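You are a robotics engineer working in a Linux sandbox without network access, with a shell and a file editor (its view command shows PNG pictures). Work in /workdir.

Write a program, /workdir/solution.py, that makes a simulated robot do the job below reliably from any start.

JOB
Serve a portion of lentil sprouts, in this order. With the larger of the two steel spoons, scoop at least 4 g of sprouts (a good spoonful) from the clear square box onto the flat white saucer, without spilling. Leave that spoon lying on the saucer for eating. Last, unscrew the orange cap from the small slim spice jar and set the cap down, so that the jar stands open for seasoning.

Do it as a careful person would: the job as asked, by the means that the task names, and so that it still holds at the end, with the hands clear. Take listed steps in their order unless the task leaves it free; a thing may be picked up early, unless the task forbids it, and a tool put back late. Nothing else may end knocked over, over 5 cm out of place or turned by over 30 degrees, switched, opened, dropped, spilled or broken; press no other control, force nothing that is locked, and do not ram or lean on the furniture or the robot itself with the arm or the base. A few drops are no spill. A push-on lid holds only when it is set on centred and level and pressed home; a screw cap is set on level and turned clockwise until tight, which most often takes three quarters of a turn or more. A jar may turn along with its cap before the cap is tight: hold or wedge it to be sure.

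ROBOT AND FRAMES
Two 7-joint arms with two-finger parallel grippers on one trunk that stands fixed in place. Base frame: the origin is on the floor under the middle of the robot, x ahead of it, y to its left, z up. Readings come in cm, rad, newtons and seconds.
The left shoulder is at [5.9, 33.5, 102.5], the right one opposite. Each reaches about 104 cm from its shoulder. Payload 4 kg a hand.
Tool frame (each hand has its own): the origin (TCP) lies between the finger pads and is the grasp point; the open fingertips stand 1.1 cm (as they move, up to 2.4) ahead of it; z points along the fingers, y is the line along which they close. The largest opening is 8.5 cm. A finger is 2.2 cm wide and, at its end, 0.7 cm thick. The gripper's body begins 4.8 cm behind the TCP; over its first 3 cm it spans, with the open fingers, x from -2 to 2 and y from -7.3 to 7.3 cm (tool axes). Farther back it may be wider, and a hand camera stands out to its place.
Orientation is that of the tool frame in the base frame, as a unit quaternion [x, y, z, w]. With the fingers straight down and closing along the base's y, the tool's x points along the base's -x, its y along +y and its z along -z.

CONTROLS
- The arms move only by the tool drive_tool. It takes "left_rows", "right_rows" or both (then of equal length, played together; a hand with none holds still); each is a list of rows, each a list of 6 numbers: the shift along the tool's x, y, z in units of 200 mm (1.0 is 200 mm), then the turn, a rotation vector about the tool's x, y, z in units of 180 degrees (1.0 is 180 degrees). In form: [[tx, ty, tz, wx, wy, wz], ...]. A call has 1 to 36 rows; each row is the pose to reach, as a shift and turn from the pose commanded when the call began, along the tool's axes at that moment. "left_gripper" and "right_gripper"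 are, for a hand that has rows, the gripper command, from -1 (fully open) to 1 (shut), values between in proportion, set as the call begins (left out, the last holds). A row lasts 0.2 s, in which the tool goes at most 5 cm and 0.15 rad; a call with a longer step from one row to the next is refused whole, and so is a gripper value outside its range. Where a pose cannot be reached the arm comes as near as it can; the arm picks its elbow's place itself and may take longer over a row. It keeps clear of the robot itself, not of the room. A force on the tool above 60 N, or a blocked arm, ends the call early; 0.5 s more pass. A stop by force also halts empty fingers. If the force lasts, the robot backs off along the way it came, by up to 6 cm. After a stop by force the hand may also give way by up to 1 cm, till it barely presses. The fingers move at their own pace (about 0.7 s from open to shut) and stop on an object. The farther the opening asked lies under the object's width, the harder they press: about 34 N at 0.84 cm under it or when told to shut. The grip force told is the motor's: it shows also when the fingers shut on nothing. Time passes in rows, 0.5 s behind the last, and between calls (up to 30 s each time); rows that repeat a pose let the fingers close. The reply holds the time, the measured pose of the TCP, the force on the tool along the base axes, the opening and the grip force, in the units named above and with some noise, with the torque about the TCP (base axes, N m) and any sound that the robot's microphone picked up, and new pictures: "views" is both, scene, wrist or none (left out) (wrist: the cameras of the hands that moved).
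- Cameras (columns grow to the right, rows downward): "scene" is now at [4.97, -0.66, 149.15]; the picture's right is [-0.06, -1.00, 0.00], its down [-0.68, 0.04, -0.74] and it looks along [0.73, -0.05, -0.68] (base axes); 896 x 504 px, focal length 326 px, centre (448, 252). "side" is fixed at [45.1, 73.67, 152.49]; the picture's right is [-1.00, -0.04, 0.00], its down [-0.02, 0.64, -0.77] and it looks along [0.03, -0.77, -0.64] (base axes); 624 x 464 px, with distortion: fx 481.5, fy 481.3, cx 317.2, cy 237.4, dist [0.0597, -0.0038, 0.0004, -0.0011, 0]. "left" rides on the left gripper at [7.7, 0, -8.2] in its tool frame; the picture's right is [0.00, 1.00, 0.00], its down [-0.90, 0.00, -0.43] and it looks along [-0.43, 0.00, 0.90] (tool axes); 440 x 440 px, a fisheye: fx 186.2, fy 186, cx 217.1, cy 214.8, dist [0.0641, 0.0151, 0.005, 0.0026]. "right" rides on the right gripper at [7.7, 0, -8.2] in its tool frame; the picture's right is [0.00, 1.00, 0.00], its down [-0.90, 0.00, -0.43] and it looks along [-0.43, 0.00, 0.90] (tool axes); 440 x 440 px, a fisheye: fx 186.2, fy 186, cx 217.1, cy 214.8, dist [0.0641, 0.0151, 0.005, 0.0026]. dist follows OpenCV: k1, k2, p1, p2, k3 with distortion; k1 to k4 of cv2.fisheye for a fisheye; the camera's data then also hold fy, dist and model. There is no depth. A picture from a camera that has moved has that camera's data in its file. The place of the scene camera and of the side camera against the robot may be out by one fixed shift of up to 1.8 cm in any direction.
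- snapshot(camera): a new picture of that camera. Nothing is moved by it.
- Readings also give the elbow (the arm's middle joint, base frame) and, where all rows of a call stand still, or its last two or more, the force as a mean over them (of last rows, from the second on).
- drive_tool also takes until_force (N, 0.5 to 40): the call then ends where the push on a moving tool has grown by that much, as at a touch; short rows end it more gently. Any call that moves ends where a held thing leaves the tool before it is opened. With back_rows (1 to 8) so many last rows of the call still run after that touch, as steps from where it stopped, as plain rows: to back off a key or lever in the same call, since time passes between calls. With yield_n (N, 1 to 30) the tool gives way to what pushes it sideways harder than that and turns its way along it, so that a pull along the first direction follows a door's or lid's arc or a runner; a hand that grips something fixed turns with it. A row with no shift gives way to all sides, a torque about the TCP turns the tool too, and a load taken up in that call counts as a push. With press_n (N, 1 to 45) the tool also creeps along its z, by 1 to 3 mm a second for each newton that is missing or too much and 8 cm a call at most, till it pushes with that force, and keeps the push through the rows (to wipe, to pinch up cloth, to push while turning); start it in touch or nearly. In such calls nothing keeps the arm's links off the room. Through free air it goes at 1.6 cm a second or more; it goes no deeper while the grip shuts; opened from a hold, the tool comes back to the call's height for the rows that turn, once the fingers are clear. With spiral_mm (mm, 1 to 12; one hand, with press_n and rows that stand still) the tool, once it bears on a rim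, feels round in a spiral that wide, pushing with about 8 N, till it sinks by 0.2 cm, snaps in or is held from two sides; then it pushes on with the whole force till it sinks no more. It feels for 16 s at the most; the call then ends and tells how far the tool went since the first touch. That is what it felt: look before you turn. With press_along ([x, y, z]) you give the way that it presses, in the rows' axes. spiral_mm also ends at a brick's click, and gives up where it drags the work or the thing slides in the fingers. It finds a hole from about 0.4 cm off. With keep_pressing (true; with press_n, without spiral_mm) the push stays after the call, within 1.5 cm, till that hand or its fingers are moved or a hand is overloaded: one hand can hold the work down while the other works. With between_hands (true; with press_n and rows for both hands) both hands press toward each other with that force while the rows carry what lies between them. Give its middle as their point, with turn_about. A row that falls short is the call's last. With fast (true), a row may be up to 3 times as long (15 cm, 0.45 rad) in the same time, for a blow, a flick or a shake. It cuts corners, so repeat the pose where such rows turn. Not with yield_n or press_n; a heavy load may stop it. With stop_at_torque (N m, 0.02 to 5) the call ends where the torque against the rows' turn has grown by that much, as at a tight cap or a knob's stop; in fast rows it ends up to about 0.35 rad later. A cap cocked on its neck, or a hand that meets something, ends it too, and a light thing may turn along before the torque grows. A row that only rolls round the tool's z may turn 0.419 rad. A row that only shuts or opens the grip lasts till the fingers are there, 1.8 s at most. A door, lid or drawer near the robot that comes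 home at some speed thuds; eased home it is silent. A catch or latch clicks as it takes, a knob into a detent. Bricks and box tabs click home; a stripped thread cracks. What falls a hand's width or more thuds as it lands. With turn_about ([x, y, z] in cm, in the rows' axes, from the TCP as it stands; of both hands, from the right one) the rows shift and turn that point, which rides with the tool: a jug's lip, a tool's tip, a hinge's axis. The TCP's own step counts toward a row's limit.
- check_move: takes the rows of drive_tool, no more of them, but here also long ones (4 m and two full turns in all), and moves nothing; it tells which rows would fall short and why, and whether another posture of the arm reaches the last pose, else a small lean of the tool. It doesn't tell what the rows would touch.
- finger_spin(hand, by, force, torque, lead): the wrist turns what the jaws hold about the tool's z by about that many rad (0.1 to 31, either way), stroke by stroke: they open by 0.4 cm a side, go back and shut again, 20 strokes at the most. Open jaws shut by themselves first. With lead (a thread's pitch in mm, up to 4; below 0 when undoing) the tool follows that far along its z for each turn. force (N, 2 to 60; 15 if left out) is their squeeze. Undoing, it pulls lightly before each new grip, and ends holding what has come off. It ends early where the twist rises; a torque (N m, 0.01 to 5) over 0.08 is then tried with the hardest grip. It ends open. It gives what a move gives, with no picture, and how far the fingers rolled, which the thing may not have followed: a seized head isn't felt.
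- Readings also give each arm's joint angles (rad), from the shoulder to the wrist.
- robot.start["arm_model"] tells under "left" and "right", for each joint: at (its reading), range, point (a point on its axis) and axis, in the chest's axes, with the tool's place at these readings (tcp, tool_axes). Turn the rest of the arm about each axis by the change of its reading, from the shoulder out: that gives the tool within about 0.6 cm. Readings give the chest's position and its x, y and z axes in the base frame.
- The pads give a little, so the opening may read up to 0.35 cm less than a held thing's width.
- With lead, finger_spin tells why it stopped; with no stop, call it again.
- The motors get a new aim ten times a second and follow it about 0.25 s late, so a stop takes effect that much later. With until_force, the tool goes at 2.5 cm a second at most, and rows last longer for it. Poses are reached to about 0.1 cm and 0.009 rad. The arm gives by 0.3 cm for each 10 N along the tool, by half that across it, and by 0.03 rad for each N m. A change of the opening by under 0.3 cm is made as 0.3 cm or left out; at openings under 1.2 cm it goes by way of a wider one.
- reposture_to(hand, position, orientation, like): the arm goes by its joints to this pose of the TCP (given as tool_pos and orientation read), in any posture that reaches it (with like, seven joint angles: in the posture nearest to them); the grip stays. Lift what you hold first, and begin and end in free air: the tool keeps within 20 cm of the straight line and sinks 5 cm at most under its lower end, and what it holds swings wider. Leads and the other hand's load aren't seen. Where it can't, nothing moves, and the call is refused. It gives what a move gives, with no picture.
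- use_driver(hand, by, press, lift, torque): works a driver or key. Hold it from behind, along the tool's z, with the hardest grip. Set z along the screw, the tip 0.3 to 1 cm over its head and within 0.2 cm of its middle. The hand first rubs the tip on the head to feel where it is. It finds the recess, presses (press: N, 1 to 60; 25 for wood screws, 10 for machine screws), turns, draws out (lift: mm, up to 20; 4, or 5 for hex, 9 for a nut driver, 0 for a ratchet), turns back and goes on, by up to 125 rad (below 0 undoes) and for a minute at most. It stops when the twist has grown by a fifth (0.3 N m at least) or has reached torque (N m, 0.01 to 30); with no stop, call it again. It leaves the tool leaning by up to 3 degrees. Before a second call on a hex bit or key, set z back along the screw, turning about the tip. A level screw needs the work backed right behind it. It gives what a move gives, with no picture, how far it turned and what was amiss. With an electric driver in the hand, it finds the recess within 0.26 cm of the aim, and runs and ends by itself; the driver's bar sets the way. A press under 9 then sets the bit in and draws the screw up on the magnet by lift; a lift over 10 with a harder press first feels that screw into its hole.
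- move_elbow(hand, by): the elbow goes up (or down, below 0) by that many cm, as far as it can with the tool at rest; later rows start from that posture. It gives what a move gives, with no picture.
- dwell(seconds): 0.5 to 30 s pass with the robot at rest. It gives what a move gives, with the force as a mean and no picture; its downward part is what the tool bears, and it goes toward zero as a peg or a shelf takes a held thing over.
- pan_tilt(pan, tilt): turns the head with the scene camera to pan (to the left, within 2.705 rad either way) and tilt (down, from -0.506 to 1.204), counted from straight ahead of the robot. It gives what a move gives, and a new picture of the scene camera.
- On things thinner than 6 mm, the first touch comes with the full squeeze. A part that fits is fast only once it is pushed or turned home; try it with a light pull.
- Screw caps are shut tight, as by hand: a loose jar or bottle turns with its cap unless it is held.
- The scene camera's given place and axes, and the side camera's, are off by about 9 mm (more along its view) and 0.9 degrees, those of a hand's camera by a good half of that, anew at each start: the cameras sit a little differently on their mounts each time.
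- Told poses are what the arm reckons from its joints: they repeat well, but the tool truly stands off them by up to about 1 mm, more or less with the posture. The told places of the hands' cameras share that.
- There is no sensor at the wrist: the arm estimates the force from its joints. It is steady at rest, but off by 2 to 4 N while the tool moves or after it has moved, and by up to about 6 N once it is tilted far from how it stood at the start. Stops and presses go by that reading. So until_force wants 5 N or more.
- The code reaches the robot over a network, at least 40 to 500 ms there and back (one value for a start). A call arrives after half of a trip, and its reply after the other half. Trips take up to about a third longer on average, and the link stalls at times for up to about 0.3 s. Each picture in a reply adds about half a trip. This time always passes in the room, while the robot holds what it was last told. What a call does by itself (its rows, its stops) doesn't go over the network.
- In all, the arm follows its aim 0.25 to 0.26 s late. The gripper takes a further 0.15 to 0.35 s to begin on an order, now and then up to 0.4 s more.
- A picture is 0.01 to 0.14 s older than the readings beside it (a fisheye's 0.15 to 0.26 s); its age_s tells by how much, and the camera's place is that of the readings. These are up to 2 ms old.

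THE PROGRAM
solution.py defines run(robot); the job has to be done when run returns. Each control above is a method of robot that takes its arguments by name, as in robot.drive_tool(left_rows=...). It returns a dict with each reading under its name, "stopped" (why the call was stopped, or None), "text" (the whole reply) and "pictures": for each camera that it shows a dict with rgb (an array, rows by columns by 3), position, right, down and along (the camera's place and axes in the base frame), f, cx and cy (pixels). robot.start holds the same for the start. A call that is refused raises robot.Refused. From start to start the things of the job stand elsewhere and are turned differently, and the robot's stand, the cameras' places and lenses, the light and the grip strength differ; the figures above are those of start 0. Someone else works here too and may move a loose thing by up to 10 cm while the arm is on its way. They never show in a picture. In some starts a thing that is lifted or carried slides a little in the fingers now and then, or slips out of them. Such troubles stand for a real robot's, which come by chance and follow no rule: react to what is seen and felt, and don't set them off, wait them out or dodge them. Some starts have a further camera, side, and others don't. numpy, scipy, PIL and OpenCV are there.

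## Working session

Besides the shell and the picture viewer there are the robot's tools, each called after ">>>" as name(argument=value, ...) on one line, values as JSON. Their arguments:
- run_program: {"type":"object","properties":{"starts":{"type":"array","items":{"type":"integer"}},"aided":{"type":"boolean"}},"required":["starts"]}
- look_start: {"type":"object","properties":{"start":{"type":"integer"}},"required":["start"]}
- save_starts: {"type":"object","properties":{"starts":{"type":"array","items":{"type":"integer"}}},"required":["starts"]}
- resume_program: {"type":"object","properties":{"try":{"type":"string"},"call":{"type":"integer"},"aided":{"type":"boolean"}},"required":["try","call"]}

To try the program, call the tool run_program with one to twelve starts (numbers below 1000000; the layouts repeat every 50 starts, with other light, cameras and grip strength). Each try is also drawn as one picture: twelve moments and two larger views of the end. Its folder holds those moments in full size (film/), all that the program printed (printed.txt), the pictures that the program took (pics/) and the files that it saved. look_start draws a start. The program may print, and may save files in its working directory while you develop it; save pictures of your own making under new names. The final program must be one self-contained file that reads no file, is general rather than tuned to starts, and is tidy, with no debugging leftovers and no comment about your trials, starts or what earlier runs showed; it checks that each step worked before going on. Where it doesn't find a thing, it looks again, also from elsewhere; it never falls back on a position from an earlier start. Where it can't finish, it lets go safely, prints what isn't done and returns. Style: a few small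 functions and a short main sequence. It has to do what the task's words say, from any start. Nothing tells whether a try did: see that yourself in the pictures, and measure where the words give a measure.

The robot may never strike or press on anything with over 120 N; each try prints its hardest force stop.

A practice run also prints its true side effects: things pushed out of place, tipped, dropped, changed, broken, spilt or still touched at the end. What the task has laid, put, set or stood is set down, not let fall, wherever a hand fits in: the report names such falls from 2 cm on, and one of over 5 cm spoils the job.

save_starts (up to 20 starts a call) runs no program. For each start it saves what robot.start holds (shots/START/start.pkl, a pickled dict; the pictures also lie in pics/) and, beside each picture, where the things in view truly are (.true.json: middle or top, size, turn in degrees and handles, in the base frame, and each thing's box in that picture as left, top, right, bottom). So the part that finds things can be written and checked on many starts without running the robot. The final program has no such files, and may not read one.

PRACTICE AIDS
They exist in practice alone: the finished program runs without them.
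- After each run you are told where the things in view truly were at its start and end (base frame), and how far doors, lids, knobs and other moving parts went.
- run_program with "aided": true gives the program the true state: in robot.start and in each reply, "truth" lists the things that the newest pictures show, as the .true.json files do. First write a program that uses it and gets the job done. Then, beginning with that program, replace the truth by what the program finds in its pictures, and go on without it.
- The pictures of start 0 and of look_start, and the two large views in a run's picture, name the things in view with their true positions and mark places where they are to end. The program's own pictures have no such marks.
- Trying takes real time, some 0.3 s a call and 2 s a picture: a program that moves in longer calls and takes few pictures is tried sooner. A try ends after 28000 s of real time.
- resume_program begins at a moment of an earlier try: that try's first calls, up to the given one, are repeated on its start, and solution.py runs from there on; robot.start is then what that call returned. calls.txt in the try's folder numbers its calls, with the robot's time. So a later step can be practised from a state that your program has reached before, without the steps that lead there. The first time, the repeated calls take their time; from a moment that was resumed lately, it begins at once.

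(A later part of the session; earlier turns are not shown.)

View /tmp/m0.png

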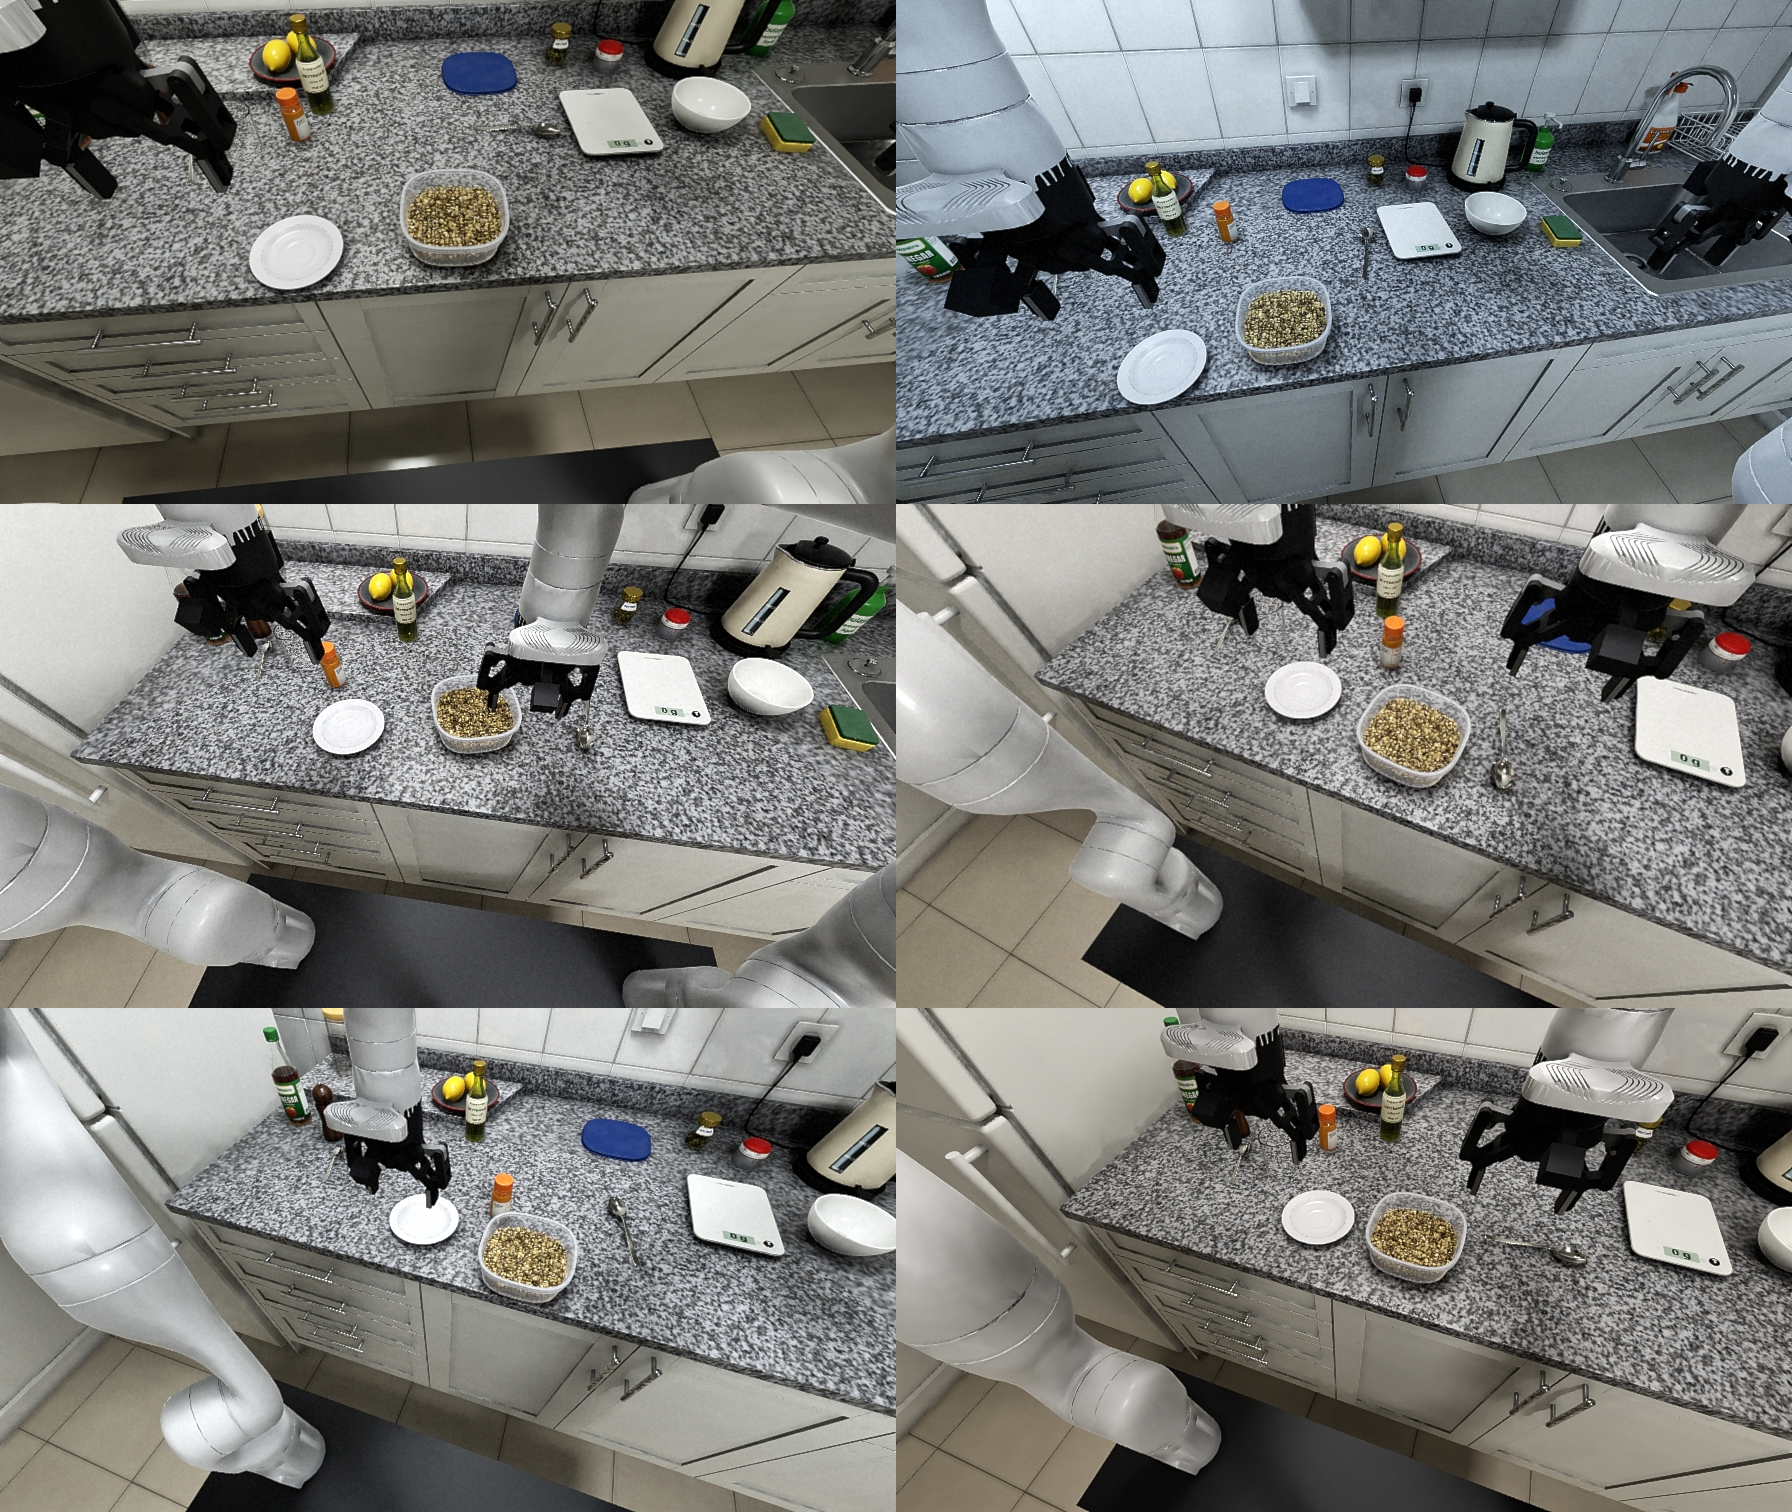

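View /tmp/m1.png

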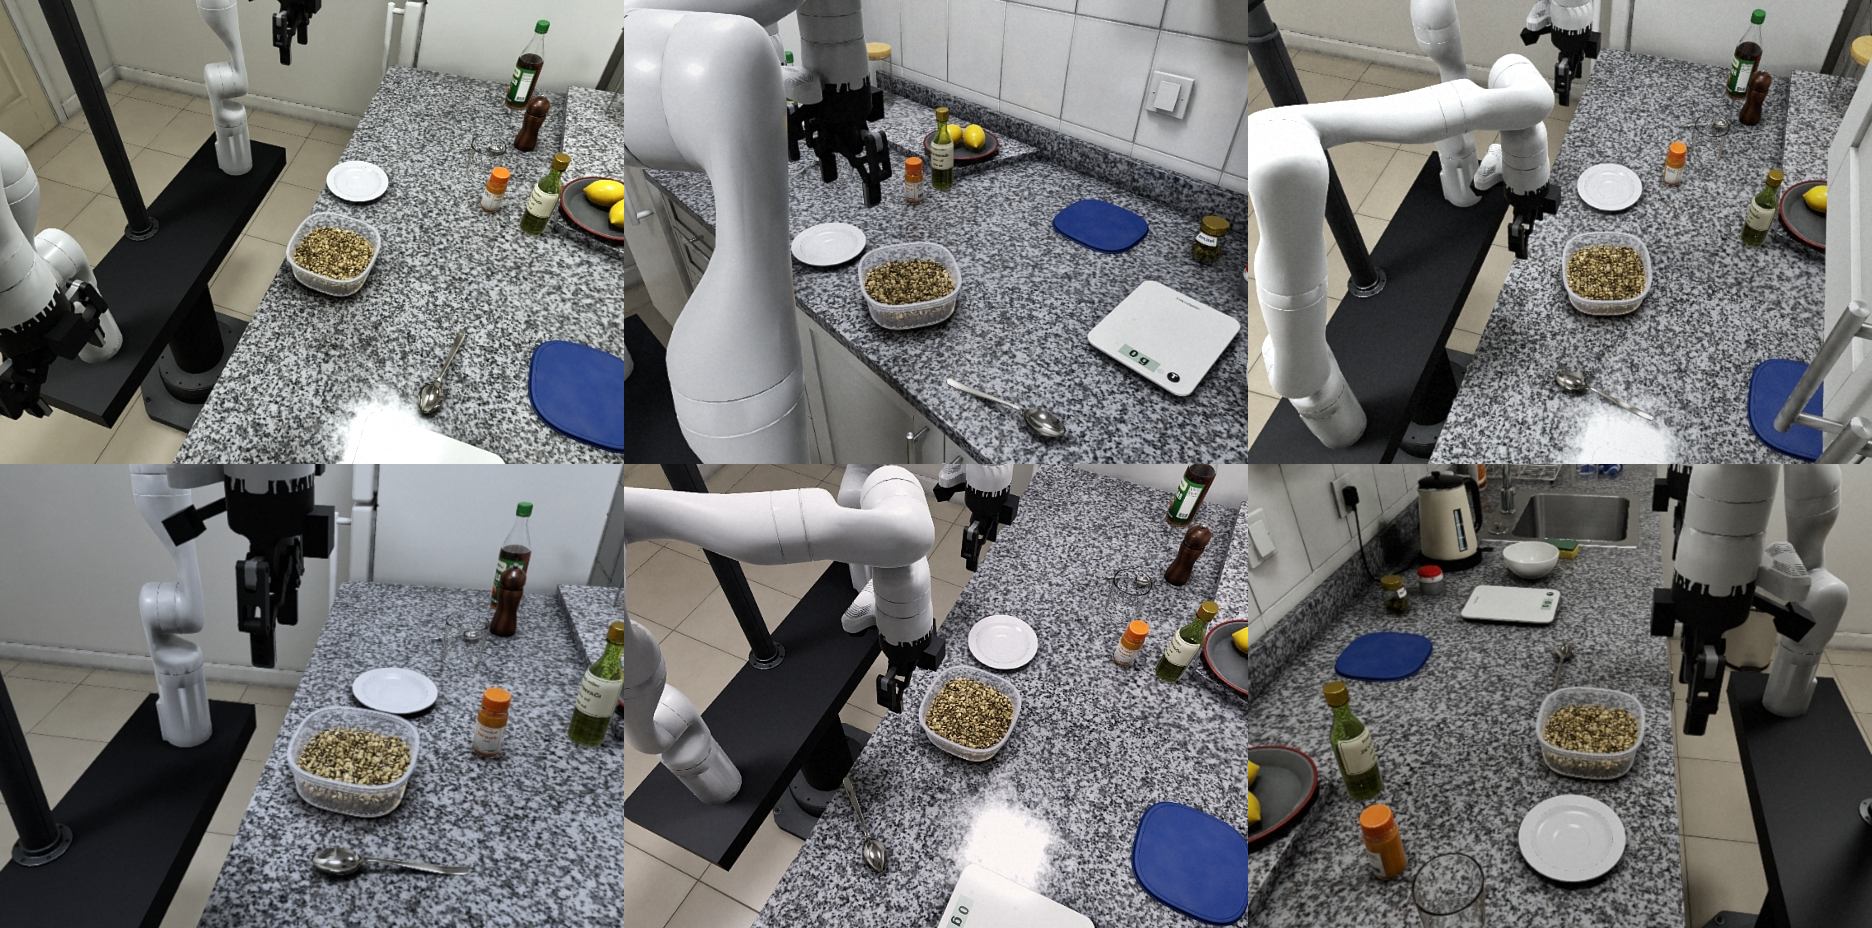

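```bash
mkdir -p /workdir/dev && cd /workdir && cat > dev/base.py <<'E'
import numpy as np, cv2, pickle
from scipy.spatial.transform import Rotation as Rot
TOP=90.0
def unit(a): return np.array([np.cos(a),np.sin(a),0.])
def frame(heading, lean=0.0):
    """tool +x towards heading; lean>0 swings the fingers towards heading"""
    h=unit(heading); d=np.array([0,0,-1.])
    z=np.cos(lean)*d+np.sin(lean)*h; x=np.cos(lean)*h-np.sin(lean)*d
    return np.column_stack([x,np.cross(z,x),z])
class Arm:
    def __init__(s,robot,side):
        s.robot=robot; s.side=side; s.read(robot.start); s.sync()
    def read(s,r):
        s.r=r; s.mp=np.array(r[s.side+'_tool_pos'],float); s.mR=Rot.from_quat(r[s.side+'_orientation']).as_matrix()
        s.width=r[s.side+'_grip_width']; s.force=np.array(r[s.side+'_wrist_force']); s.q=np.array(r[s.side+'_joint angles'])
    def sync(s): s.p,s.R=s.mp.copy(),s.mR.copy()
    def rows(s,poses):
        return [list(map(float,np.r_[s.R.T@(p-s.p)/20,Rot.from_matrix(s.R.T@R).as_rotvec()/np.pi])) for p,R in poses]
    def play(s,poses,grip=None,**kw):
        for i in range(0,len(poses),36):
            part=poses[i:i+36]
            a={s.side+'_rows':s.rows(part)}
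            if grip is not None: a[s.side+'_gripper']=grip
            k=dict(kw)
            if i+36<len(poses): k.pop('views',None)
            r=s.robot.drive_tool(**a,**k); s.read(r)
            s.p,s.R=part[-1][0].copy(),part[-1][1].copy()
            if r['stopped'] or np.linalg.norm(s.p-s.mp)>0.6:
                print('STOP/short',r['stopped'],s.p.round(1),s.mp); s.sync(); return r
        return r
    def path(s,way,step=4.0,turn=0.14):
        out=[];p0,R0=s.p,s.R
        for p,R in way:
            p=np.array(p,float); w=Rot.from_matrix(R0.T@R).as_rotvec()
            n=max(1,int(np.ceil(max(np.linalg.norm(p-p0)/step,np.linalg.norm(w)/turn))))
            out+=[(p0+(p-p0)*k/n,R0@Rot.from_rotvec(w*k/n).as_matrix()) for k in range(1,n+1)]
            p0,R0=p,R
        return out
    def go(s,p,R=None,step=4.0,turn=0.14,hold=0,**kw):
        P=s.path([(p,s.R if R is None else R)],step,turn)
        return s.play(P+[P[-1]]*hold,**kw)
def truth(r): return {t['name']:t for t in r.get('truth',[])}
E
cat > dev/e1.py <<'E'
def run(robot):
    T=truth(robot.start)
    A=Arm(robot,'right'); L=Arm(robot,'left')
    sp=T['spoon']; yaw=np.radians(sp['yaw']); c=np.array(sp['centre'])
    print(robot.check_move(right_rows=A.rows([(c+[0,0,12],frame(yaw,0.45))]))['text'])
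    print(robot.check_move(right_rows=A.rows([(c+[0,0,12],frame(yaw,0.45))])).keys())
    L.go([35,45,120])
    r=A.go([c[0],c[1],112],frame(-1.9)); print(r['text'])
    r=A.go(c-4*unit(yaw)+[0,0,14],frame(yaw),views='both',hold=2); print(r['text'])
    r=A.go(c-4*unit(yaw)+[0,0,6],frame(yaw,0.45),views='wrist',hold=2); print(r['text'])
    r=A.go(c-4*unit(yaw)+[0,0,6],frame(yaw,0.45),grip=0.3,hold=4); print(A.width)
    r=A.go(c-5*unit(yaw)+[0,0,-1],until_force=6,views='wrist'); print(r['text'])
    r=A.go(A.p+[0,0,0.2],grip=1,hold=6,views='both'); print(r['text'])
    r=A.go(A.p+[0,0,12],views='both',hold=2); print(r['text']); print(r['truth'])
    robot.snapshot(camera='side')
    b=np.array(T['sprout box']['centre'])
    r=A.go(b+[-8,0,14],frame(0,0.45),views='both',hold=2); print(r['text']); print(r['truth'])
E
cat dev/base.py dev/e1.py > solution.py
```

```text
(no output)
```

>>> run_program(starts=[0], aided=true)

```text
start 0: the program ran to its end; ended at 23 s after 12 calls; force stops 0; side effects: none; picture: runs/003_start0/film.png
truly, at the start (base frame, cm): spoon middle [51.6, -15.6, 90.9], turned -35.0 degrees; sprout box middle [56.0, 3.1, 93.3], turned -90.0 degrees; saucer middle [51.6, 31.1, 90.9], turned 74.0 degrees; spice jar middle [74.3, -0.3, 95.0], turned -140.0 degrees; lid middle [74.3, -0.3, 99.4], turned -140.0 degrees
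truly, at the end (base frame, cm): spoon middle [51.6, -15.6, 90.9], turned -35.0 degrees; sprout box middle [56.0, 3.1, 93.3], turned -90.0 degrees; saucer middle [51.6, 31.1, 90.9], turned 74.0 degrees; spice jar middle [74.3, -0.3, 95.0], turned -140.0 degrees; lid middle [74.3, -0.3, 99.4], turned -140.0 degrees; kitchen scale tare button middle [68.9, -38.7, 91.9], slid to -0.0 (shut 0.0, open 0.2); kitchen scale middle [77.5, -33.2, 90.9], turned -90.0 degrees
truly, parts that move: kitchen scale tare button slides from 0 (shut) to 2 (open) mm: -0 at the start, -0 to -0 on the way, -0 at the end
00.0]}, {'name': 'lid', 'centre': [74.3, -0.3, 99.4], 'size': [3.9, 3.9, 1.8], 'yaw': -140.0, 'tilt': 0, 'foot_top_z': [98.5, 100.3]}, {'name': 'kitchen scale tare button', 'centre': [68.9, -38.7, 91.9], 'handles': [[68.9, -38.7, 92.1]], 'moves': 'slides', 'axis': [0.0, 0.0, -1.0], 'now': -0.0, 'shut_open': [0.0, 0.2]}, {'name': 'kitchen scale', 'centre': [77.5, -33.2, 90.9], 'size': [17.0, 22.0, 1.8], 'yaw': -90.0, 'tilt': 0, 'foot_top_z': [90.0, 91.8]}]
STOP/short None [ 48.    3.1 107.3] [ 47.58 -11.09 105.6 ]
time: 22.9
left_tool_pos: [34.96, 45.02, 120.03]
left_orientation: [0.001, 1.0, 0.001, 0.0]
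left_wrist_force: [-1.7, -1.5, 0.8]
left_torque: [0.19, -0.21, -0.16]
left_grip_width: 8.51
left_grasp_force: 0.0
left_joint angles: [-1.548, 0.382, -1.735, 1.325, 0.394, 1.861, 3.061]
left_elbow: [5.1, 48.1, 141.81]
right_tool_pos: [47.58, -11.09, 105.6]
right_orientation: [-0.619, 0.785, -0.036, 0.009]
right_wrist_force: [0.0, -0.1, 0.3]
right_torque: [-0.02, -0.11, -0.2]
right_grip_width: 0.0
right_grasp_force: 25.3
right_joint angles: [-0.089, 1.087, -1.953, 1.347, 1.21, 2.047, 3.058]
right_elbow: [42.71, -37.69, 122.58]
right hand out of reach, approached as far as the arm can: row 3 (row 3: joint 6, 7 at its end (1 is at the shoulder); short by 1.3 cm and 0.175 rad)
right joints allow a turn about the tool's z of: [6.283, 0.0]
chest position: [0.02, -0.01, 102.49]
chest axes: [[1.0, 0.0, 0.0], [0.0, 1.0, 0.0], [0.0, 0.0, 1.0]]
head pan, tilt: [-0.063, 0.744]
[{'name': 'spoon', 'centre': [51.6, -15.6, 90.9], 'size': [18.9, 3.9, 1.8], 'yaw': -35.0, 'tilt': 0, 'foot_top_z': [90.0, 91.8], 'handles': [[49.4, -14.1, 90.8]]}, {'name': 'sprout box', 'centre': [56.0, 3.1, 93.3], 'size': [17.6, 17.6, 6.6], 'yaw': -90.0, 'tilt': 0, 'foot_top_z': [90.0, 96.6]}, {'name': 'saucer', 'centre': [51.6, 31.1, 90.9], 'size': [15.0, 15.0, 1.9], 'yaw': 74.0, 'tilt': 0, 'foot_top_z': [90.0, 91.9]}, {'name': 'spice jar', 'centre': [74.3, -0.3, 95.0], 'size': [4.3, 4.3, 10.0], 'yaw': -140.0, 'tilt': 0, 'foot_top_z': [90.0, 100.0]}, {'name': 'lid', 'centre': [74.3, -0.3, 99.4], 'size': [3.9, 3.9, 1.8], 'yaw': -140.0, 'tilt': 0, 'foot_top_z': [98.5, 100.3]}, {'name': 'kitchen scale tare button', 'centre': [68.9, -38.7, 91.9], 'handles': [[68.9, -38.7, 92.1]], 'moves': 'slides', 'axis': [0.0, 0.0, -1.0], 'now': -0.0, 'shut_open': [0.0, 0.2]}, {'name': 'kitchen scale', 'centre': [77.5, -33.2,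 90.9], 'size': [17.0, 22.0, 1.8], 'yaw': -90.0, 'tilt': 0, 'foot_top_z': [90.0, 91.8]}]
```

```bash
cd /workdir; ls runs/003_start0 runs/003_start0/pics; cat runs/003_start0/calls.txt; grep -v -E "^left|^chest|^head|^\[\{" runs/003_start0/printed.txt | cut -c1-400 | head -90
```

```text
runs/003_start0:
calls.txt
film
film.png
pics
printed.txt
solution.py

runs/003_start0/pics:
000_left.json
000_left.png
000_right.json
000_right.png
000_scene.json
000_scene.png
000_side.json
000_side.png
006_right.json
006_right.png
006_scene.json
006_scene.png
007_right.json
007_right.png
009_right.json
009_right.png
011_right.json
011_right.png
011_scene.json
011_scene.png
012_right.json
012_right.png
012_scene.json
012_scene.png
013_side.json
013_side.png
014_right.json
014_right.png
014_scene.json
014_scene.png
1 0.1 s check_move
2 0.1 s check_move
3 3.2 s drive_tool
4 6.3 s drive_tool
5 7.0 s drive_tool
6 7.9 s drive_tool
7 9.3 s drive_tool
8 17.9 s drive_tool
9 19.9 s drive_tool
10 21.5 s drive_tool
11 21.6 s snapshot
12 22.9 s drive_tool
right hand would fall short: row 1 (row 1: joint 6, 7 at its end (1 is at the shoulder); short by 11.5 cm and 1.292 rad; another posture of the arm reaches the last pose)
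dict_keys(['stopped', 'text', 'right hand would fall short', 'truth', 'pictures'])
STOP/short None [ 51.6 -15.6 112. ] [ 49.28 -14.96 112.97]
time: 6.3
right_tool_pos: [49.28, -14.96, 112.97]
right_orientation: [-0.503, 0.864, 0.0, 0.001]
right_wrist_force: [-0.2, 0.0, -1.1]
right_torque: [-0.09, -0.17, 0.01]
right_grip_width: 8.51
right_grasp_force: 0.0
right_joint angles: [-0.182, 0.904, -1.826, 1.096, 1.03, 2.047, 3.061]
right_elbow: [37.9, -40.2, 128.99]
right hand out of reach, approached as far as the arm can: row 8 (row 8: joint 6, 7 at its end (1 is at the shoulder); short by 0.7 cm and 0.052 rad)
right joints allow a turn about the tool's z of: [6.283, 0.0]
STOP/short None [ 48.3 -13.3 104.9] [ 49.16 -14.87 112.8 ]
time: 7.0
right_tool_pos: [49.16, -14.87, 112.8]
right_orientation: [-0.511, 0.859, 0.002, 0.003]
right_wrist_force: [-0.8, -0.3, -1.0]
right_torque: [-0.09, -0.21, -0.11]
right_grip_width: 8.51
right_grasp_force: 0.0
right_joint angles: [-0.185, 0.915, -1.848, 1.108, 1.04, 2.049, 3.063]
right_elbow: [38.19, -40.4, 128.6]
right hand out of reach, approached as far as the arm can: row 1 (row 1: joint 6, 7 at its end (1 is at the shoulder); short by 0.6 cm and 0.122 rad)
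right joints allow a turn about the tool's z of: [6.283, 0.0]
STOP/short None [ 48.3 -13.3  96.9] [ 49.05 -14.86 112.5 ]
time: 7.9
right_tool_pos: [49.05, -14.86, 112.5]
right_orientation: [-0.515, 0.857, -0.004, 0.005]
right_wrist_force: [-0.5, 0.0, -1.1]
right_torque: [-0.04, -0.19, -0.18]
right_grip_width: 8.51
right_grasp_force: 0.1
right_joint angles: [-0.185, 0.915, -1.845, 1.127, 1.044, 2.042, 3.061]
right_elbow: [38.1, -40.38, 128.61]
right hand out of reach, approached as far as the arm can: row 1 (row 1: joint 6, 7 at its end (1 is at the shoulder); short by 1.2 cm and 0.122 rad)
right joints allow a turn about the tool's z of: [6.283, 0.0]
STOP/short None [ 48.3 -13.3  96.9] [ 48.94 -14.82 112.26]
3.03
STOP/short stopped in row 6 (right hand): the force on the tool changed by as much as was asked; the commanded pose now lies on the row's line, as far along as the tool got [ 47.5 -12.7  89.9] [ 47.76 -12.98  93.33]
time: 17.9
right_tool_pos: [47.76, -12.98, 93.33]
right_orientation: [-0.521, 0.853, -0.005, 0.004]
right_wrist_force: [-0.6, -0.4, 0.8]
right_torque: [-0.01, -0.32, -0.17]
right_grip_width: 3.03
right_grasp_force: 0.6
right_joint angles: [-0.253, 1.136, -1.689, 1.607, 1.143, 1.665, 2.838]
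right_elbow: [42.41, -43.71, 120.8]
right joints allow a turn about the tool's z of: [6.283, -0.349]
stopped in row 6 (right hand): the force on the tool changed by as much as was asked; the commanded pose now lies on the row's line, as far along as the tool got
time: 19.9
right_tool_pos: [47.73, -13.01, 93.45]
right_orientation: [-0.521, 0.853, -0.005, 0.004]
right_wrist_force: [-0.7, -0.2, -0.5]
right_mean force: [-0.57, -0.33, -0.63]
right_torque: [0.02, -0.33, -0.23]
right_grip_width: 0.0
right_grasp_force: 25.5
right_joint angles: [-0.253, 1.134, -1.691, 1.606, 1.141, 1.667, 2.84]
right_elbow: [42.29, -43.7, 120.91]
right joints allow a turn about the tool's z of: [6.283, -0.349]
time: 21.5
right_tool_pos: [47.65, -13.0, 105.51]
right_orientation: [-0.521, 0.853, -0.005, 0.004]
right_wrist_force: [0.1, 0.8, -0.2]
right_mean force: [0.0, 0.73, 0.66]
right_torque: [-0.15, -0.06, -0.14]
right_grip_width: 0.0
right_grasp_force: 23.9
right_joint angles: [-0.218, 0.97, -1.782, 1.353, 1.018, 1.866, 2.955]
right_elbow: [39.29, -41.71, 126.78]
right joints allow a turn about the tool's z of: [6.283, -0.175]
STOP/short None [ 48.    3.1 107.3] [ 47.58 -11.09 105.6 ]
time: 22.9
right_tool_pos: [47.58, -11.09, 105.6]
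right_orientation: [-0.619, 0.785, -0.036, 0.009]
right_wrist_force: [0.0, -0.1, 0.3]
right_torque: [-0.02, -0.11, -0.2]
right_grip_width: 0.0
right_grasp_force: 25.3
right_joint angles: [-0.089, 1.087, -1.953, 1.347, 1.21, 2.047, 3.058]
right_elbow: [42.71, -37.69, 122.58]
right hand out of reach, approached as far as the arm can: row 3 (row 3: joint 6, 7 at its end (1 is at the shoulder); short by 1.3 cm and 0.175 rad)
right joints allow a turn about the tool's z of: [6.283, 0.0]
```

View /workdir/runs/003_start0/film.png

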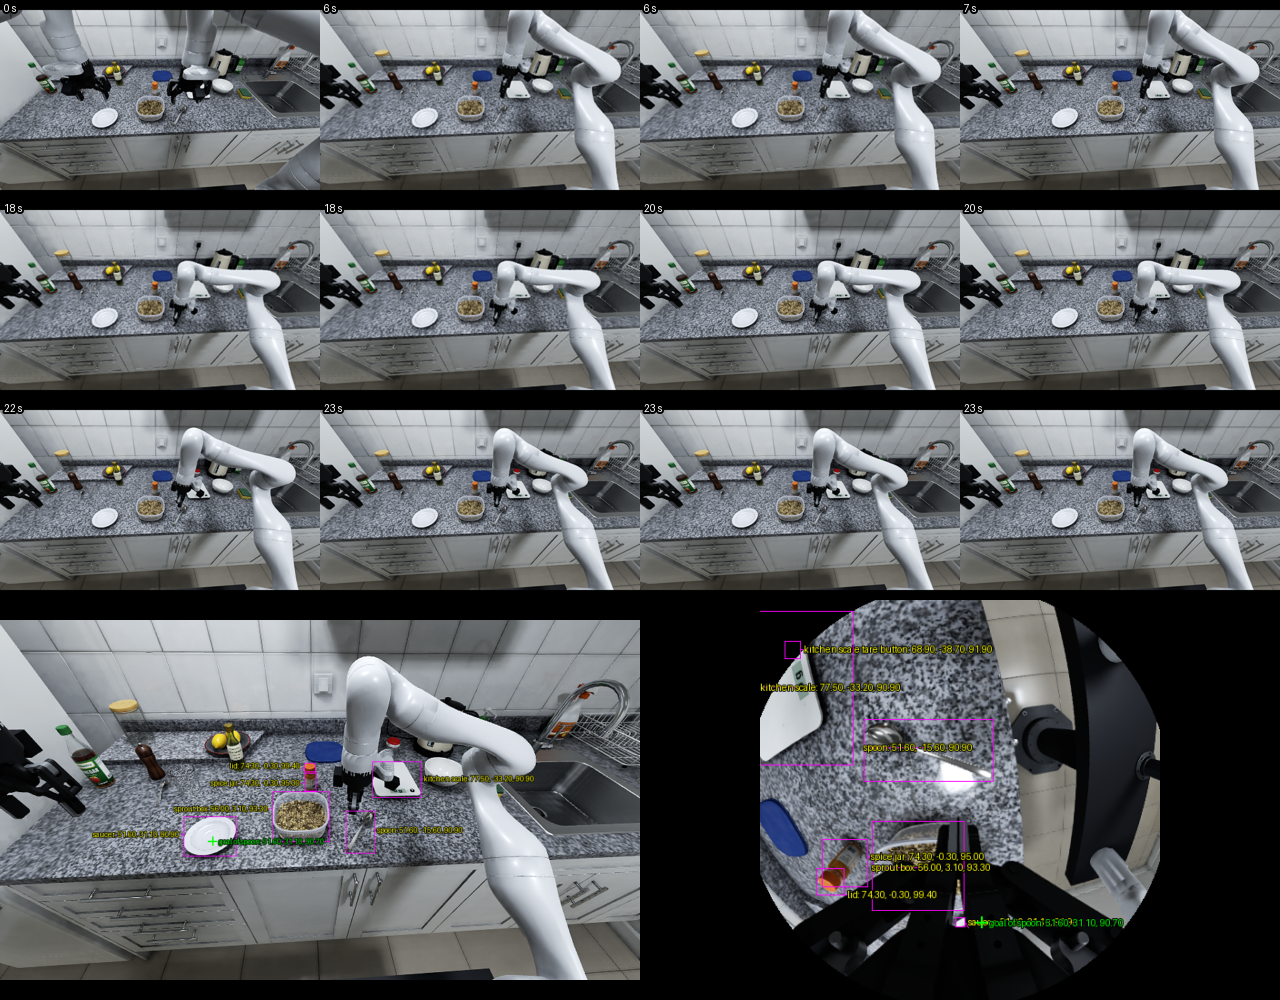

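```bash
cd /workdir && cat >> dev/base.py <<'E'
def cam_axes(c): return np.array([c['right'],c['down'],c['along']],float)
def project(c,P):
    q=(np.asarray(P,float)-c['position'])@cam_axes(c).T
    x,y,z=q[...,0],q[...,1],q[...,2]
    if c.get('model')=='fisheye':
        r=np.hypot(x,y)+1e-9; t=np.arctan2(r,z); k=c['dist']; t2=t*t
        s=t*(1+t2*(k[0]+t2*(k[1]+t2*(k[2]+t2*k[3]))))/r
        u,v=x*s,y*s
    else:
        z=np.maximum(z,1e-3); u,v=x/z,y/z
        if 'dist' in c:
            k=c['dist']; r2=u*u+v*v; s=1+r2*(k[0]+r2*(k[1]+r2*k[4]))
            u,v=u*s+2*k[2]*u*v+k[3]*(r2+2*u*u), v*s+k[2]*(r2+2*v*v)+2*k[3]*u*v
    return np.stack([c['f']*u+c['cx'],c.get('fy',c['f'])*v+c['cy']],-1)
def rectify(c,o,ex,ey,nx,ny):
    g=np.asarray(o,float)+np.arange(nx)[None,:,None]*np.asarray(ex,float)+np.arange(ny)[:,None,None]*np.asarray(ey,float)
    uv=project(c,g).astype(np.float32)
    return cv2.remap(np.ascontiguousarray(c['rgb']),uv[...,0],uv[...,1],cv2.INTER_CUBIC)
def hpath(A,p,h0,h1,l0=0,l1=0,step=4.0):
    n=int(np.ceil(max(1,np.linalg.norm(np.array(p)-A.p)/step,(abs(h1-h0)+abs(l1-l0))/0.14)))
    return [(A.p+(np.array(p)-A.p)*k/n,frame(h0+(h1-h0)*k/n,l0+(l1-l0)*k/n)) for k in range(1,n+1)]
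E
cat > dev/util.py <<'E'
import json,numpy as np,cv2,sys,pickle
sys.path.insert(0,'/workdir/dev')
from PIL import Image
def load(path):
    c=json.load(open(path+'.json')); c['rgb']=np.array(Image.open(path+'.png').convert('RGB'))
    for k in('position','right','down','along'): c[k]=np.array(c[k])
    return c
def sheet(ims,cols,out,scale=1.0):
    ims=[np.dstack([i]*3) if i.ndim==2 else i for i in ims]
    if scale!=1: ims=[cv2.resize(i,None,fx=scale,fy=scale,interpolation=cv2.INTER_AREA if scale<1 else cv2.INTER_CUBIC) for i in ims]
    h=max(i.shape[0] for i in ims); w=max(i.shape[1] for i in ims); rows=-(-len(ims)//cols)
    W=np.zeros((rows*h,cols*w,3),np.uint8)
    for k,i in enumerate(ims): W[k//cols*h:k//cols*h+i.shape[0],k%cols*w:k%cols*w+i.shape[1]]=i
    Image.fromarray(W).save(out)
E
cat > dev/e2.py <<'E'
def run(robot):
    A=Arm(robot,'right'); L=Arm(robot,'left')
    L.play(hpath(L,[30,50,120],-np.pi,-1.5)); print(L.q)
    robot.pan_tilt(pan=0,tilt=0.3)
    out=[]
    def shot(name):
        r=A.go(A.p,hold=5,views='scene'); out.append((name,A.mp,A.mR,A.width,r['pictures']['scene'])); print(A.q,r['right_elbow'],A.width)
    A.play(hpath(A,[45,0,130],np.pi,np.pi/2),grip=0.0)
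    shot('side')
    A.play(hpath(A,[45,0,130],np.pi/2,0))
    shot('front')
    A.go(A.p,grip=1,hold=4); shot('shut')
    A.go(A.p,grip=-1,hold=4); shot('open')
    pickle.dump(out,open('hand.pkl','wb'))
    for g in (-0.5,0,0.3,0.5,0.7):
        A.go(A.p,grip=g,hold=4); print(g,A.width)
    T=truth(robot.start)
    sp=T['spoon']; yaw=np.radians(sp['yaw']); c=np.array(sp['centre'])
    robot.pan_tilt(pan=-0.1,tilt=0.85)
    A.play(hpath(A,c-5*unit(yaw)+[0,0,12],0,yaw,0,0.0),grip=-1)
    r=A.go(A.p,views='wrist',hold=2); print(A.q,r['right_elbow'])
    A.play(hpath(A,c-5*unit(yaw)+[0,0,6],yaw,yaw,0,0.5),grip=0.3)
    r=A.go(A.p,views='both',hold=2); print(A.q,r['right_elbow'])
    r=A.go(c-4*unit(yaw)+[0,0,-1],until_force=6,views='wrist'); print(A.mp,A.force)
    r=A.go(A.p+[0,0,0.2],grip=1,hold=6,views='both'); print(A.mp,A.width,r['right_grasp_force'])
    r=A.go(A.p+[0,0,14],views='both',hold=2); print(A.mp,A.width,truth(r)['spoon'])
    robot.snapshot(camera='side')
E
cat dev/base.py dev/e2.py > solution.py
```

```text
(no output)
```

>>> run_program(starts=[0], aided=true)

```text
start 0: the program crashed; ended at 8 s after 5 calls; force stops 0; side effects: none; picture: runs/004_start0/film.png
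truly, at the start (base frame, cm): spoon middle [51.6, -15.6, 90.9], turned -35.0 degrees; sprout box middle [56.0, 3.1, 93.3], turned -90.0 degrees; saucer middle [51.6, 31.1, 90.9], turned 74.0 degrees; spice jar middle [74.3, -0.3, 95.0], turned -140.0 degrees; lid middle [74.3, -0.3, 99.4], turned -140.0 degrees
truly, at the end (base frame, cm): spoon middle [51.6, -15.6, 90.9], turned -35.0 degrees; sprout box middle [56.0, 3.1, 93.3], turned -90.0 degrees; saucer middle [51.6, 31.1, 90.9], turned 74.0 degrees; spice jar middle [74.3, -0.3, 95.0], turned -140.0 degrees; lid middle [74.3, -0.3, 99.4], turned -140.0 degrees
[-0.698 -0.033 -0.068  1.398 -0.003  1.775  2.124]
STOP/short None [ 45.   0. 130.] [ 40.77  -5.13 124.77]
[ 0.668  0.407 -0.005  0.679  0.     2.053  1.618] [19.41, -23.1, 141.11] 4.25
Traceback (most recent call last):
  File "solution.py", line 73, in run
    A.play(hpath(A,[45,0,130],np.pi/2,0))
    ~~~~~~^^^^^^^^^^^^^^^^^^^^^^^^^^^^^^^
  File "solution.py", line 26, in play
    r=s.robot.drive_tool(**a,**k); s.read(r)
Refused: row 1 steps farther than a row can; nothing moved
```

```bash
cd /workdir && sed -i 's/\[45,0,130\]/[42,0,116]/g; s/tilt=0.3/tilt=0.5/' dev/e2.py && cat dev/base.py dev/e2.py > solution.py
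```

```text
(no output)
```

>>> run_program(starts=[0], aided=true)

```text
start 0: the program ran to its end; ended at 46 s after 24 calls; force stops 0; side effects: spoon is still touched; picture: runs/005_start0/film.png
truly, at the start (base frame, cm): spoon middle [51.6, -15.6, 90.9], turned -35.0 degrees; sprout box middle [56.0, 3.1, 93.3], turned -90.0 degrees; saucer middle [51.6, 31.1, 90.9], turned 74.0 degrees; spice jar middle [74.3, -0.3, 95.0], turned -140.0 degrees; lid middle [74.3, -0.3, 99.4], turned -140.0 degrees
truly, at the end (base frame, cm): spoon middle [51.6, -15.6, 104.9], turned -35.0 degrees; sprout box middle [56.0, 3.1, 93.3], turned -90.0 degrees; saucer middle [51.6, 31.1, 90.9], turned 74.0 degrees; spice jar middle [74.3, -0.3, 95.0], turned -140.0 degrees; lid middle [74.3, -0.3, 99.4], turned -140.0 degrees; kitchen scale tare button middle [68.9, -38.7, 91.9], slid to -0.0 (shut 0.0, open 0.2); kitchen scale middle [77.5, -33.2, 90.9], turned -90.0 degrees
truly, parts that move: kitchen scale tare button slides from 0 (shut) to 2 (open) mm: -0 at the start, -0 to -0 on the way, -0 at the end
[-0.698 -0.033 -0.068  1.398 -0.003  1.775  2.124]
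[ 0.826  0.445  0.169  0.922 -0.075  1.784  0.885] [18.7, -19.99, 140.41] 4.25
[ 0.988  0.452  0.487  0.939 -0.211  1.787 -0.588] [16.81, -17.81, 140.22] 4.25
[ 0.988  0.452  0.487  0.939 -0.211  1.787 -0.588] [16.81, -17.81, 140.22] 0.0
[ 0.988  0.452  0.487  0.939 -0.211  1.787 -0.588] [16.81, -17.81, 140.22] 8.51
-0.5 6.44
0 4.25
0.3 2.92
0.5 2.11
0.7 1.26
[ 0.888  0.419  0.66   1.456 -0.257  1.351 -0.829] [17.5, -19.89, 140.79]
[ 1.384  0.454  0.864  1.826  0.169  0.829 -1.321] [10.3, -14.59, 140.09]
STOP/short stopped in row 2 (right hand): the force on the tool changed by as much as was asked; the commanded pose now lies on the row's line, as far along as the tool got [ 48.3 -13.3  89.9] [ 47.99 -13.04  92.61]
[ 47.99 -13.04  92.61] [-0.4 -0.9  0.6]
[ 48.01 -13.04  92.82] 1.07 33.7
[ 48.04 -13.09 106.83] 1.07 {'name': 'spoon', 'centre': [51.6, -15.6, 104.9], 'size': [18.9, 3.9, 1.8], 'yaw': -35.0, 'tilt': 2, 'foot_top_z': [103.9, 105.8], 'handles': [[49.5, -14.1, 104.8]]}
```

```bash
cd /workdir && ls runs/005_start0 runs/005_start0/pics | grep -v json | tr '\n' ' '; cat > /tmp/a.py <<'E'
import sys; sys.path.insert(0,'dev')
from util import *; from base import *
import glob
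H=pickle.load(open(glob.glob('runs/005_start0/**/hand.pkl',recursive=True)[0],'rb'))
ims=[]
for name,p,R,w,c in H:
    ax=R[:,0] if name=='side' else R[:,1]
    s=1/14
    im=rectify(c,p-15*ax-36*R[:,2],ax*s,R[:,2]*s,420,560).copy()
    for k in range(-15,16,5): cv2.line(im,(210+k*14,0),(210+k*14,560),(255,0,0),1)
    for k in range(0,36,5): cv2.line(im,(0,504-k*14),(420,504-k*14),(255,0,0),1)
    ims.append(im)
sheet(ims,4,'/tmp/a.png')
E
python3 /tmp/a.py
```

```text
runs/005_start0: calls.txt film film.png hand.pkl pics printed.txt solution.py  runs/005_start0/pics: 000_left.png 000_right.png 000_scene.png 000_side.png 002_scene.png 004_scene.png 006_scene.png 008_scene.png 010_scene.png 017_scene.png 019_right.png 021_right.png 021_scene.png 022_right.png 023_right.png 023_scene.png 024_right.png 024_scene.png 025_side.png 
```

View /tmp/a.png

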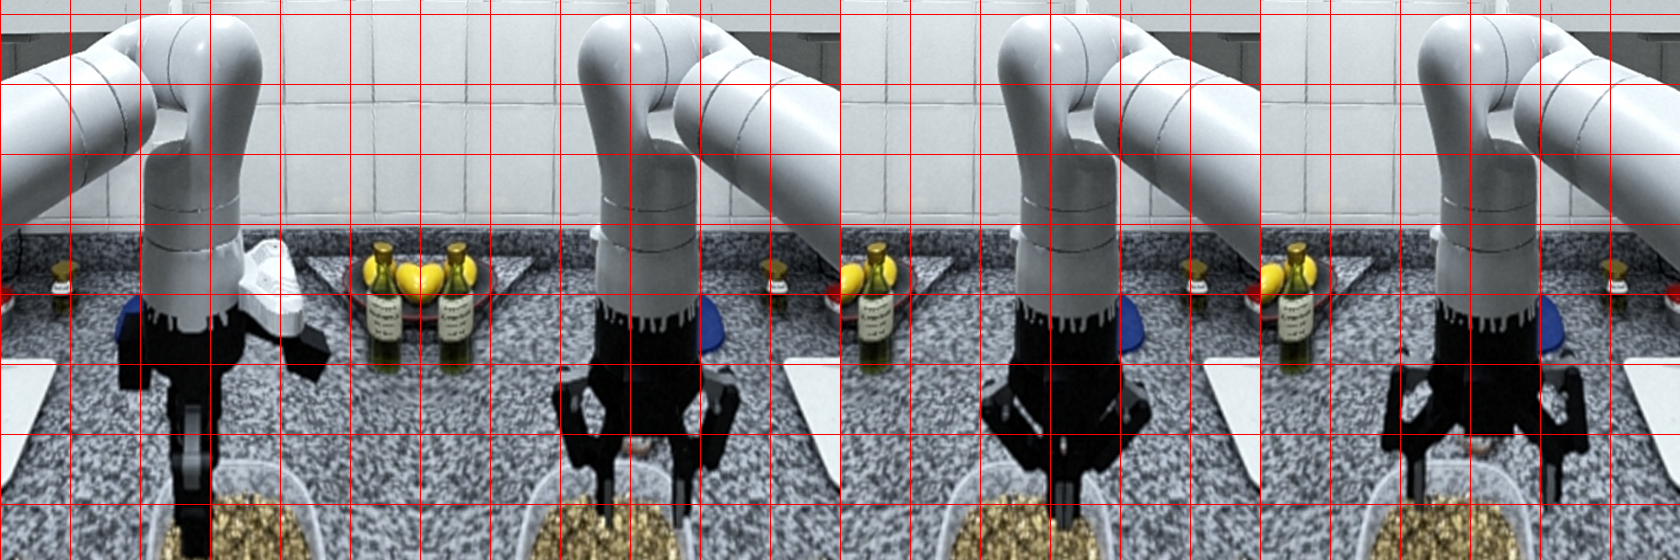

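```bash
cd /workdir && cat > /tmp/a.py <<'E'
import sys; sys.path.insert(0,'dev')
from util import *; from base import *
d='runs/005_start0/pics/'
ims=[load(d+n)['rgb'] for n in ('019_right','021_right','023_right','024_right')]
u=unit(np.radians(-35)); v=unit(np.radians(55)); c0=np.array([51.6,-15.6,90.8]); s=0.05
for n in ('019_right','021_right','023_right','017_scene'):
    im=rectify(load(d+n),c0+11*u+11*v,-v*s,-u*s,440,440).copy()
    for k in (-9.45,0,9.45): cv2.circle(im,(220,int(220-k/s)),2,(255,0,0),-1)
    ims.append(im)
sheet(ims,4,'/tmp/a.png')
E
python3 /tmp/a.py
```

```text
(no output)
```

View /tmp/a.png

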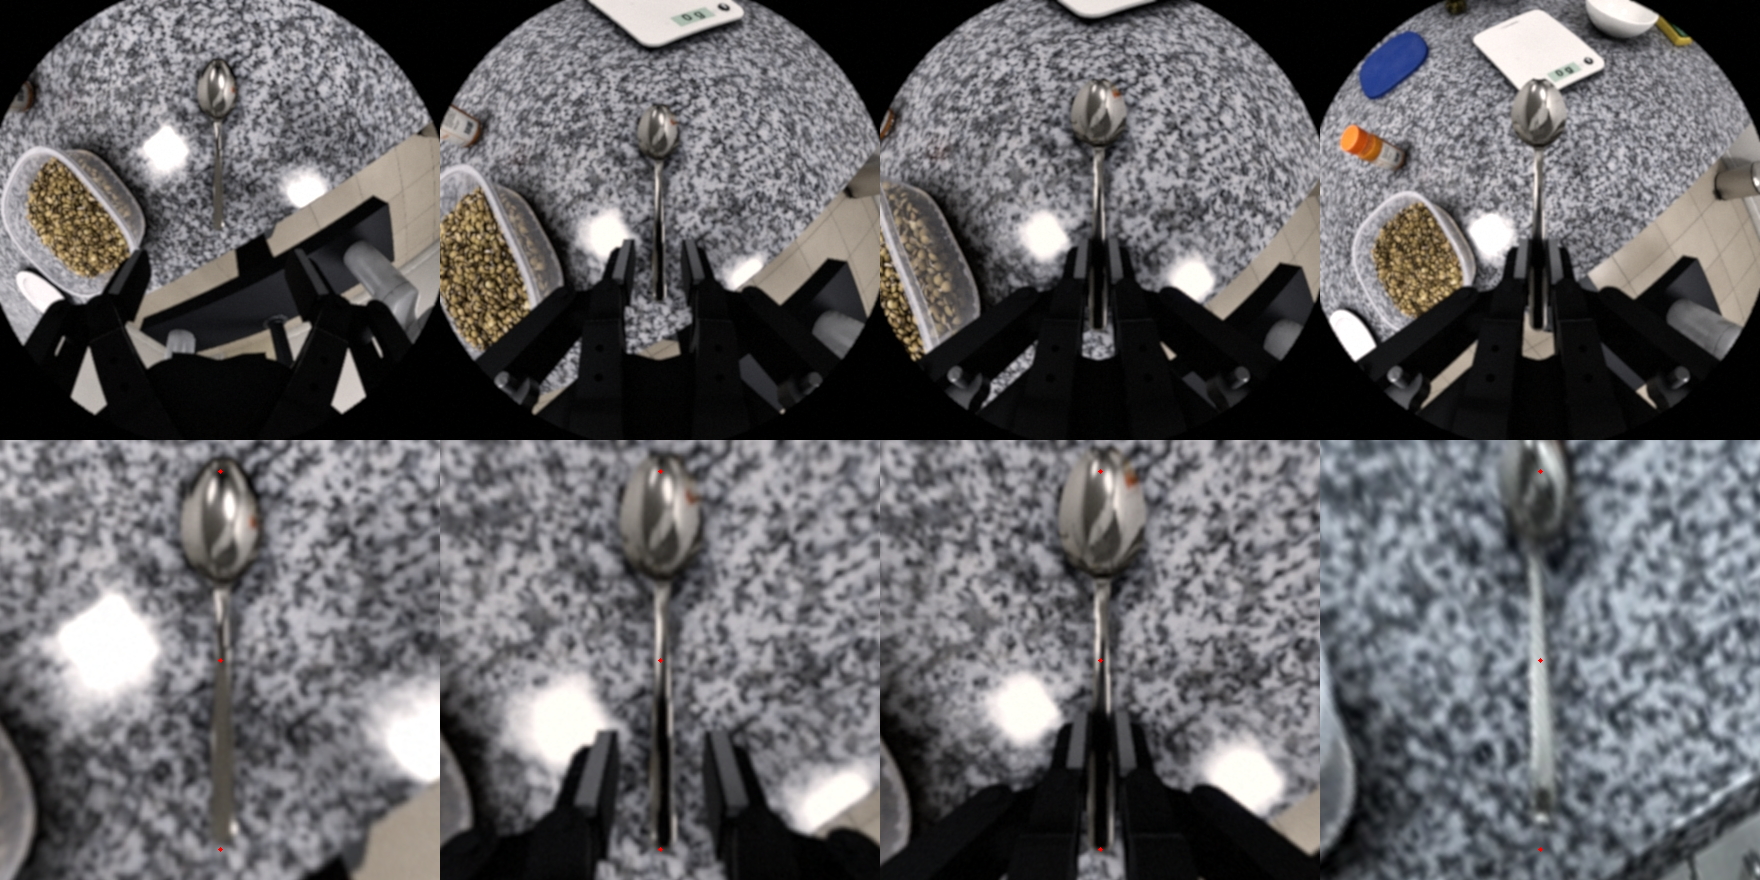

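```bash
cd /workdir && tail -3 runs/005_start0/calls.txt; cat > dev/e3.py <<'E'
def spoonR(h,pitch,roll=0):
    return Rot.from_euler('ZYX',[h,pitch,roll]).as_matrix()
def run(robot):
    A=Arm(robot,'right'); L=Arm(robot,'left')
    yaw=np.radians(-35); S0=spoonR(yaw,0); b0=np.array([51.6,-15.6,104.0])+6.5*unit(yaw)
    off=S0.T@(A.p-b0); Rg=S0.T@A.R; print(off)
    def tool(b,h,pitch,roll=0):
        S=spoonR(h,np.radians(pitch),np.radians(roll)); return (np.array(b)+S@off,S@Rg)
    box=np.array([56,3.1,0]); h=np.radians(36)
    def at(s,z,p): return tool(box+s*unit(h)+[0,0,z],h,p)
    def do(way,step=4,turn=0.14,**kw):
        P=A.path(way,step,turn); r=A.play(P+[P[-1]]*2,**kw); print(A.mp,A.q,A.force,A.width,truth(r).get('spoon')); return r
    do([at(-2,102,0),at(-2.5,99,45)],views='both')
    do([at(-1.5,92.2,45)],1,views='both'); robot.snapshot(camera='side')
    do([at(2.5,91.7,30)],0.6,0.05,views='both'); robot.snapshot(camera='side')
    do([at(3,94,15),at(2,99,0)],0.6,0.05,views='both'); robot.snapshot(camera='side')
    r=do([at(2,101,0)],0.6,0.05,views='both'); print(r['text'],r['truth'])
E
cat dev/base.py dev/e3.py > solution.py
```

```text
22 44.0 s drive_tool
23 45.8 s drive_tool
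24 46.0 s snapshot
```

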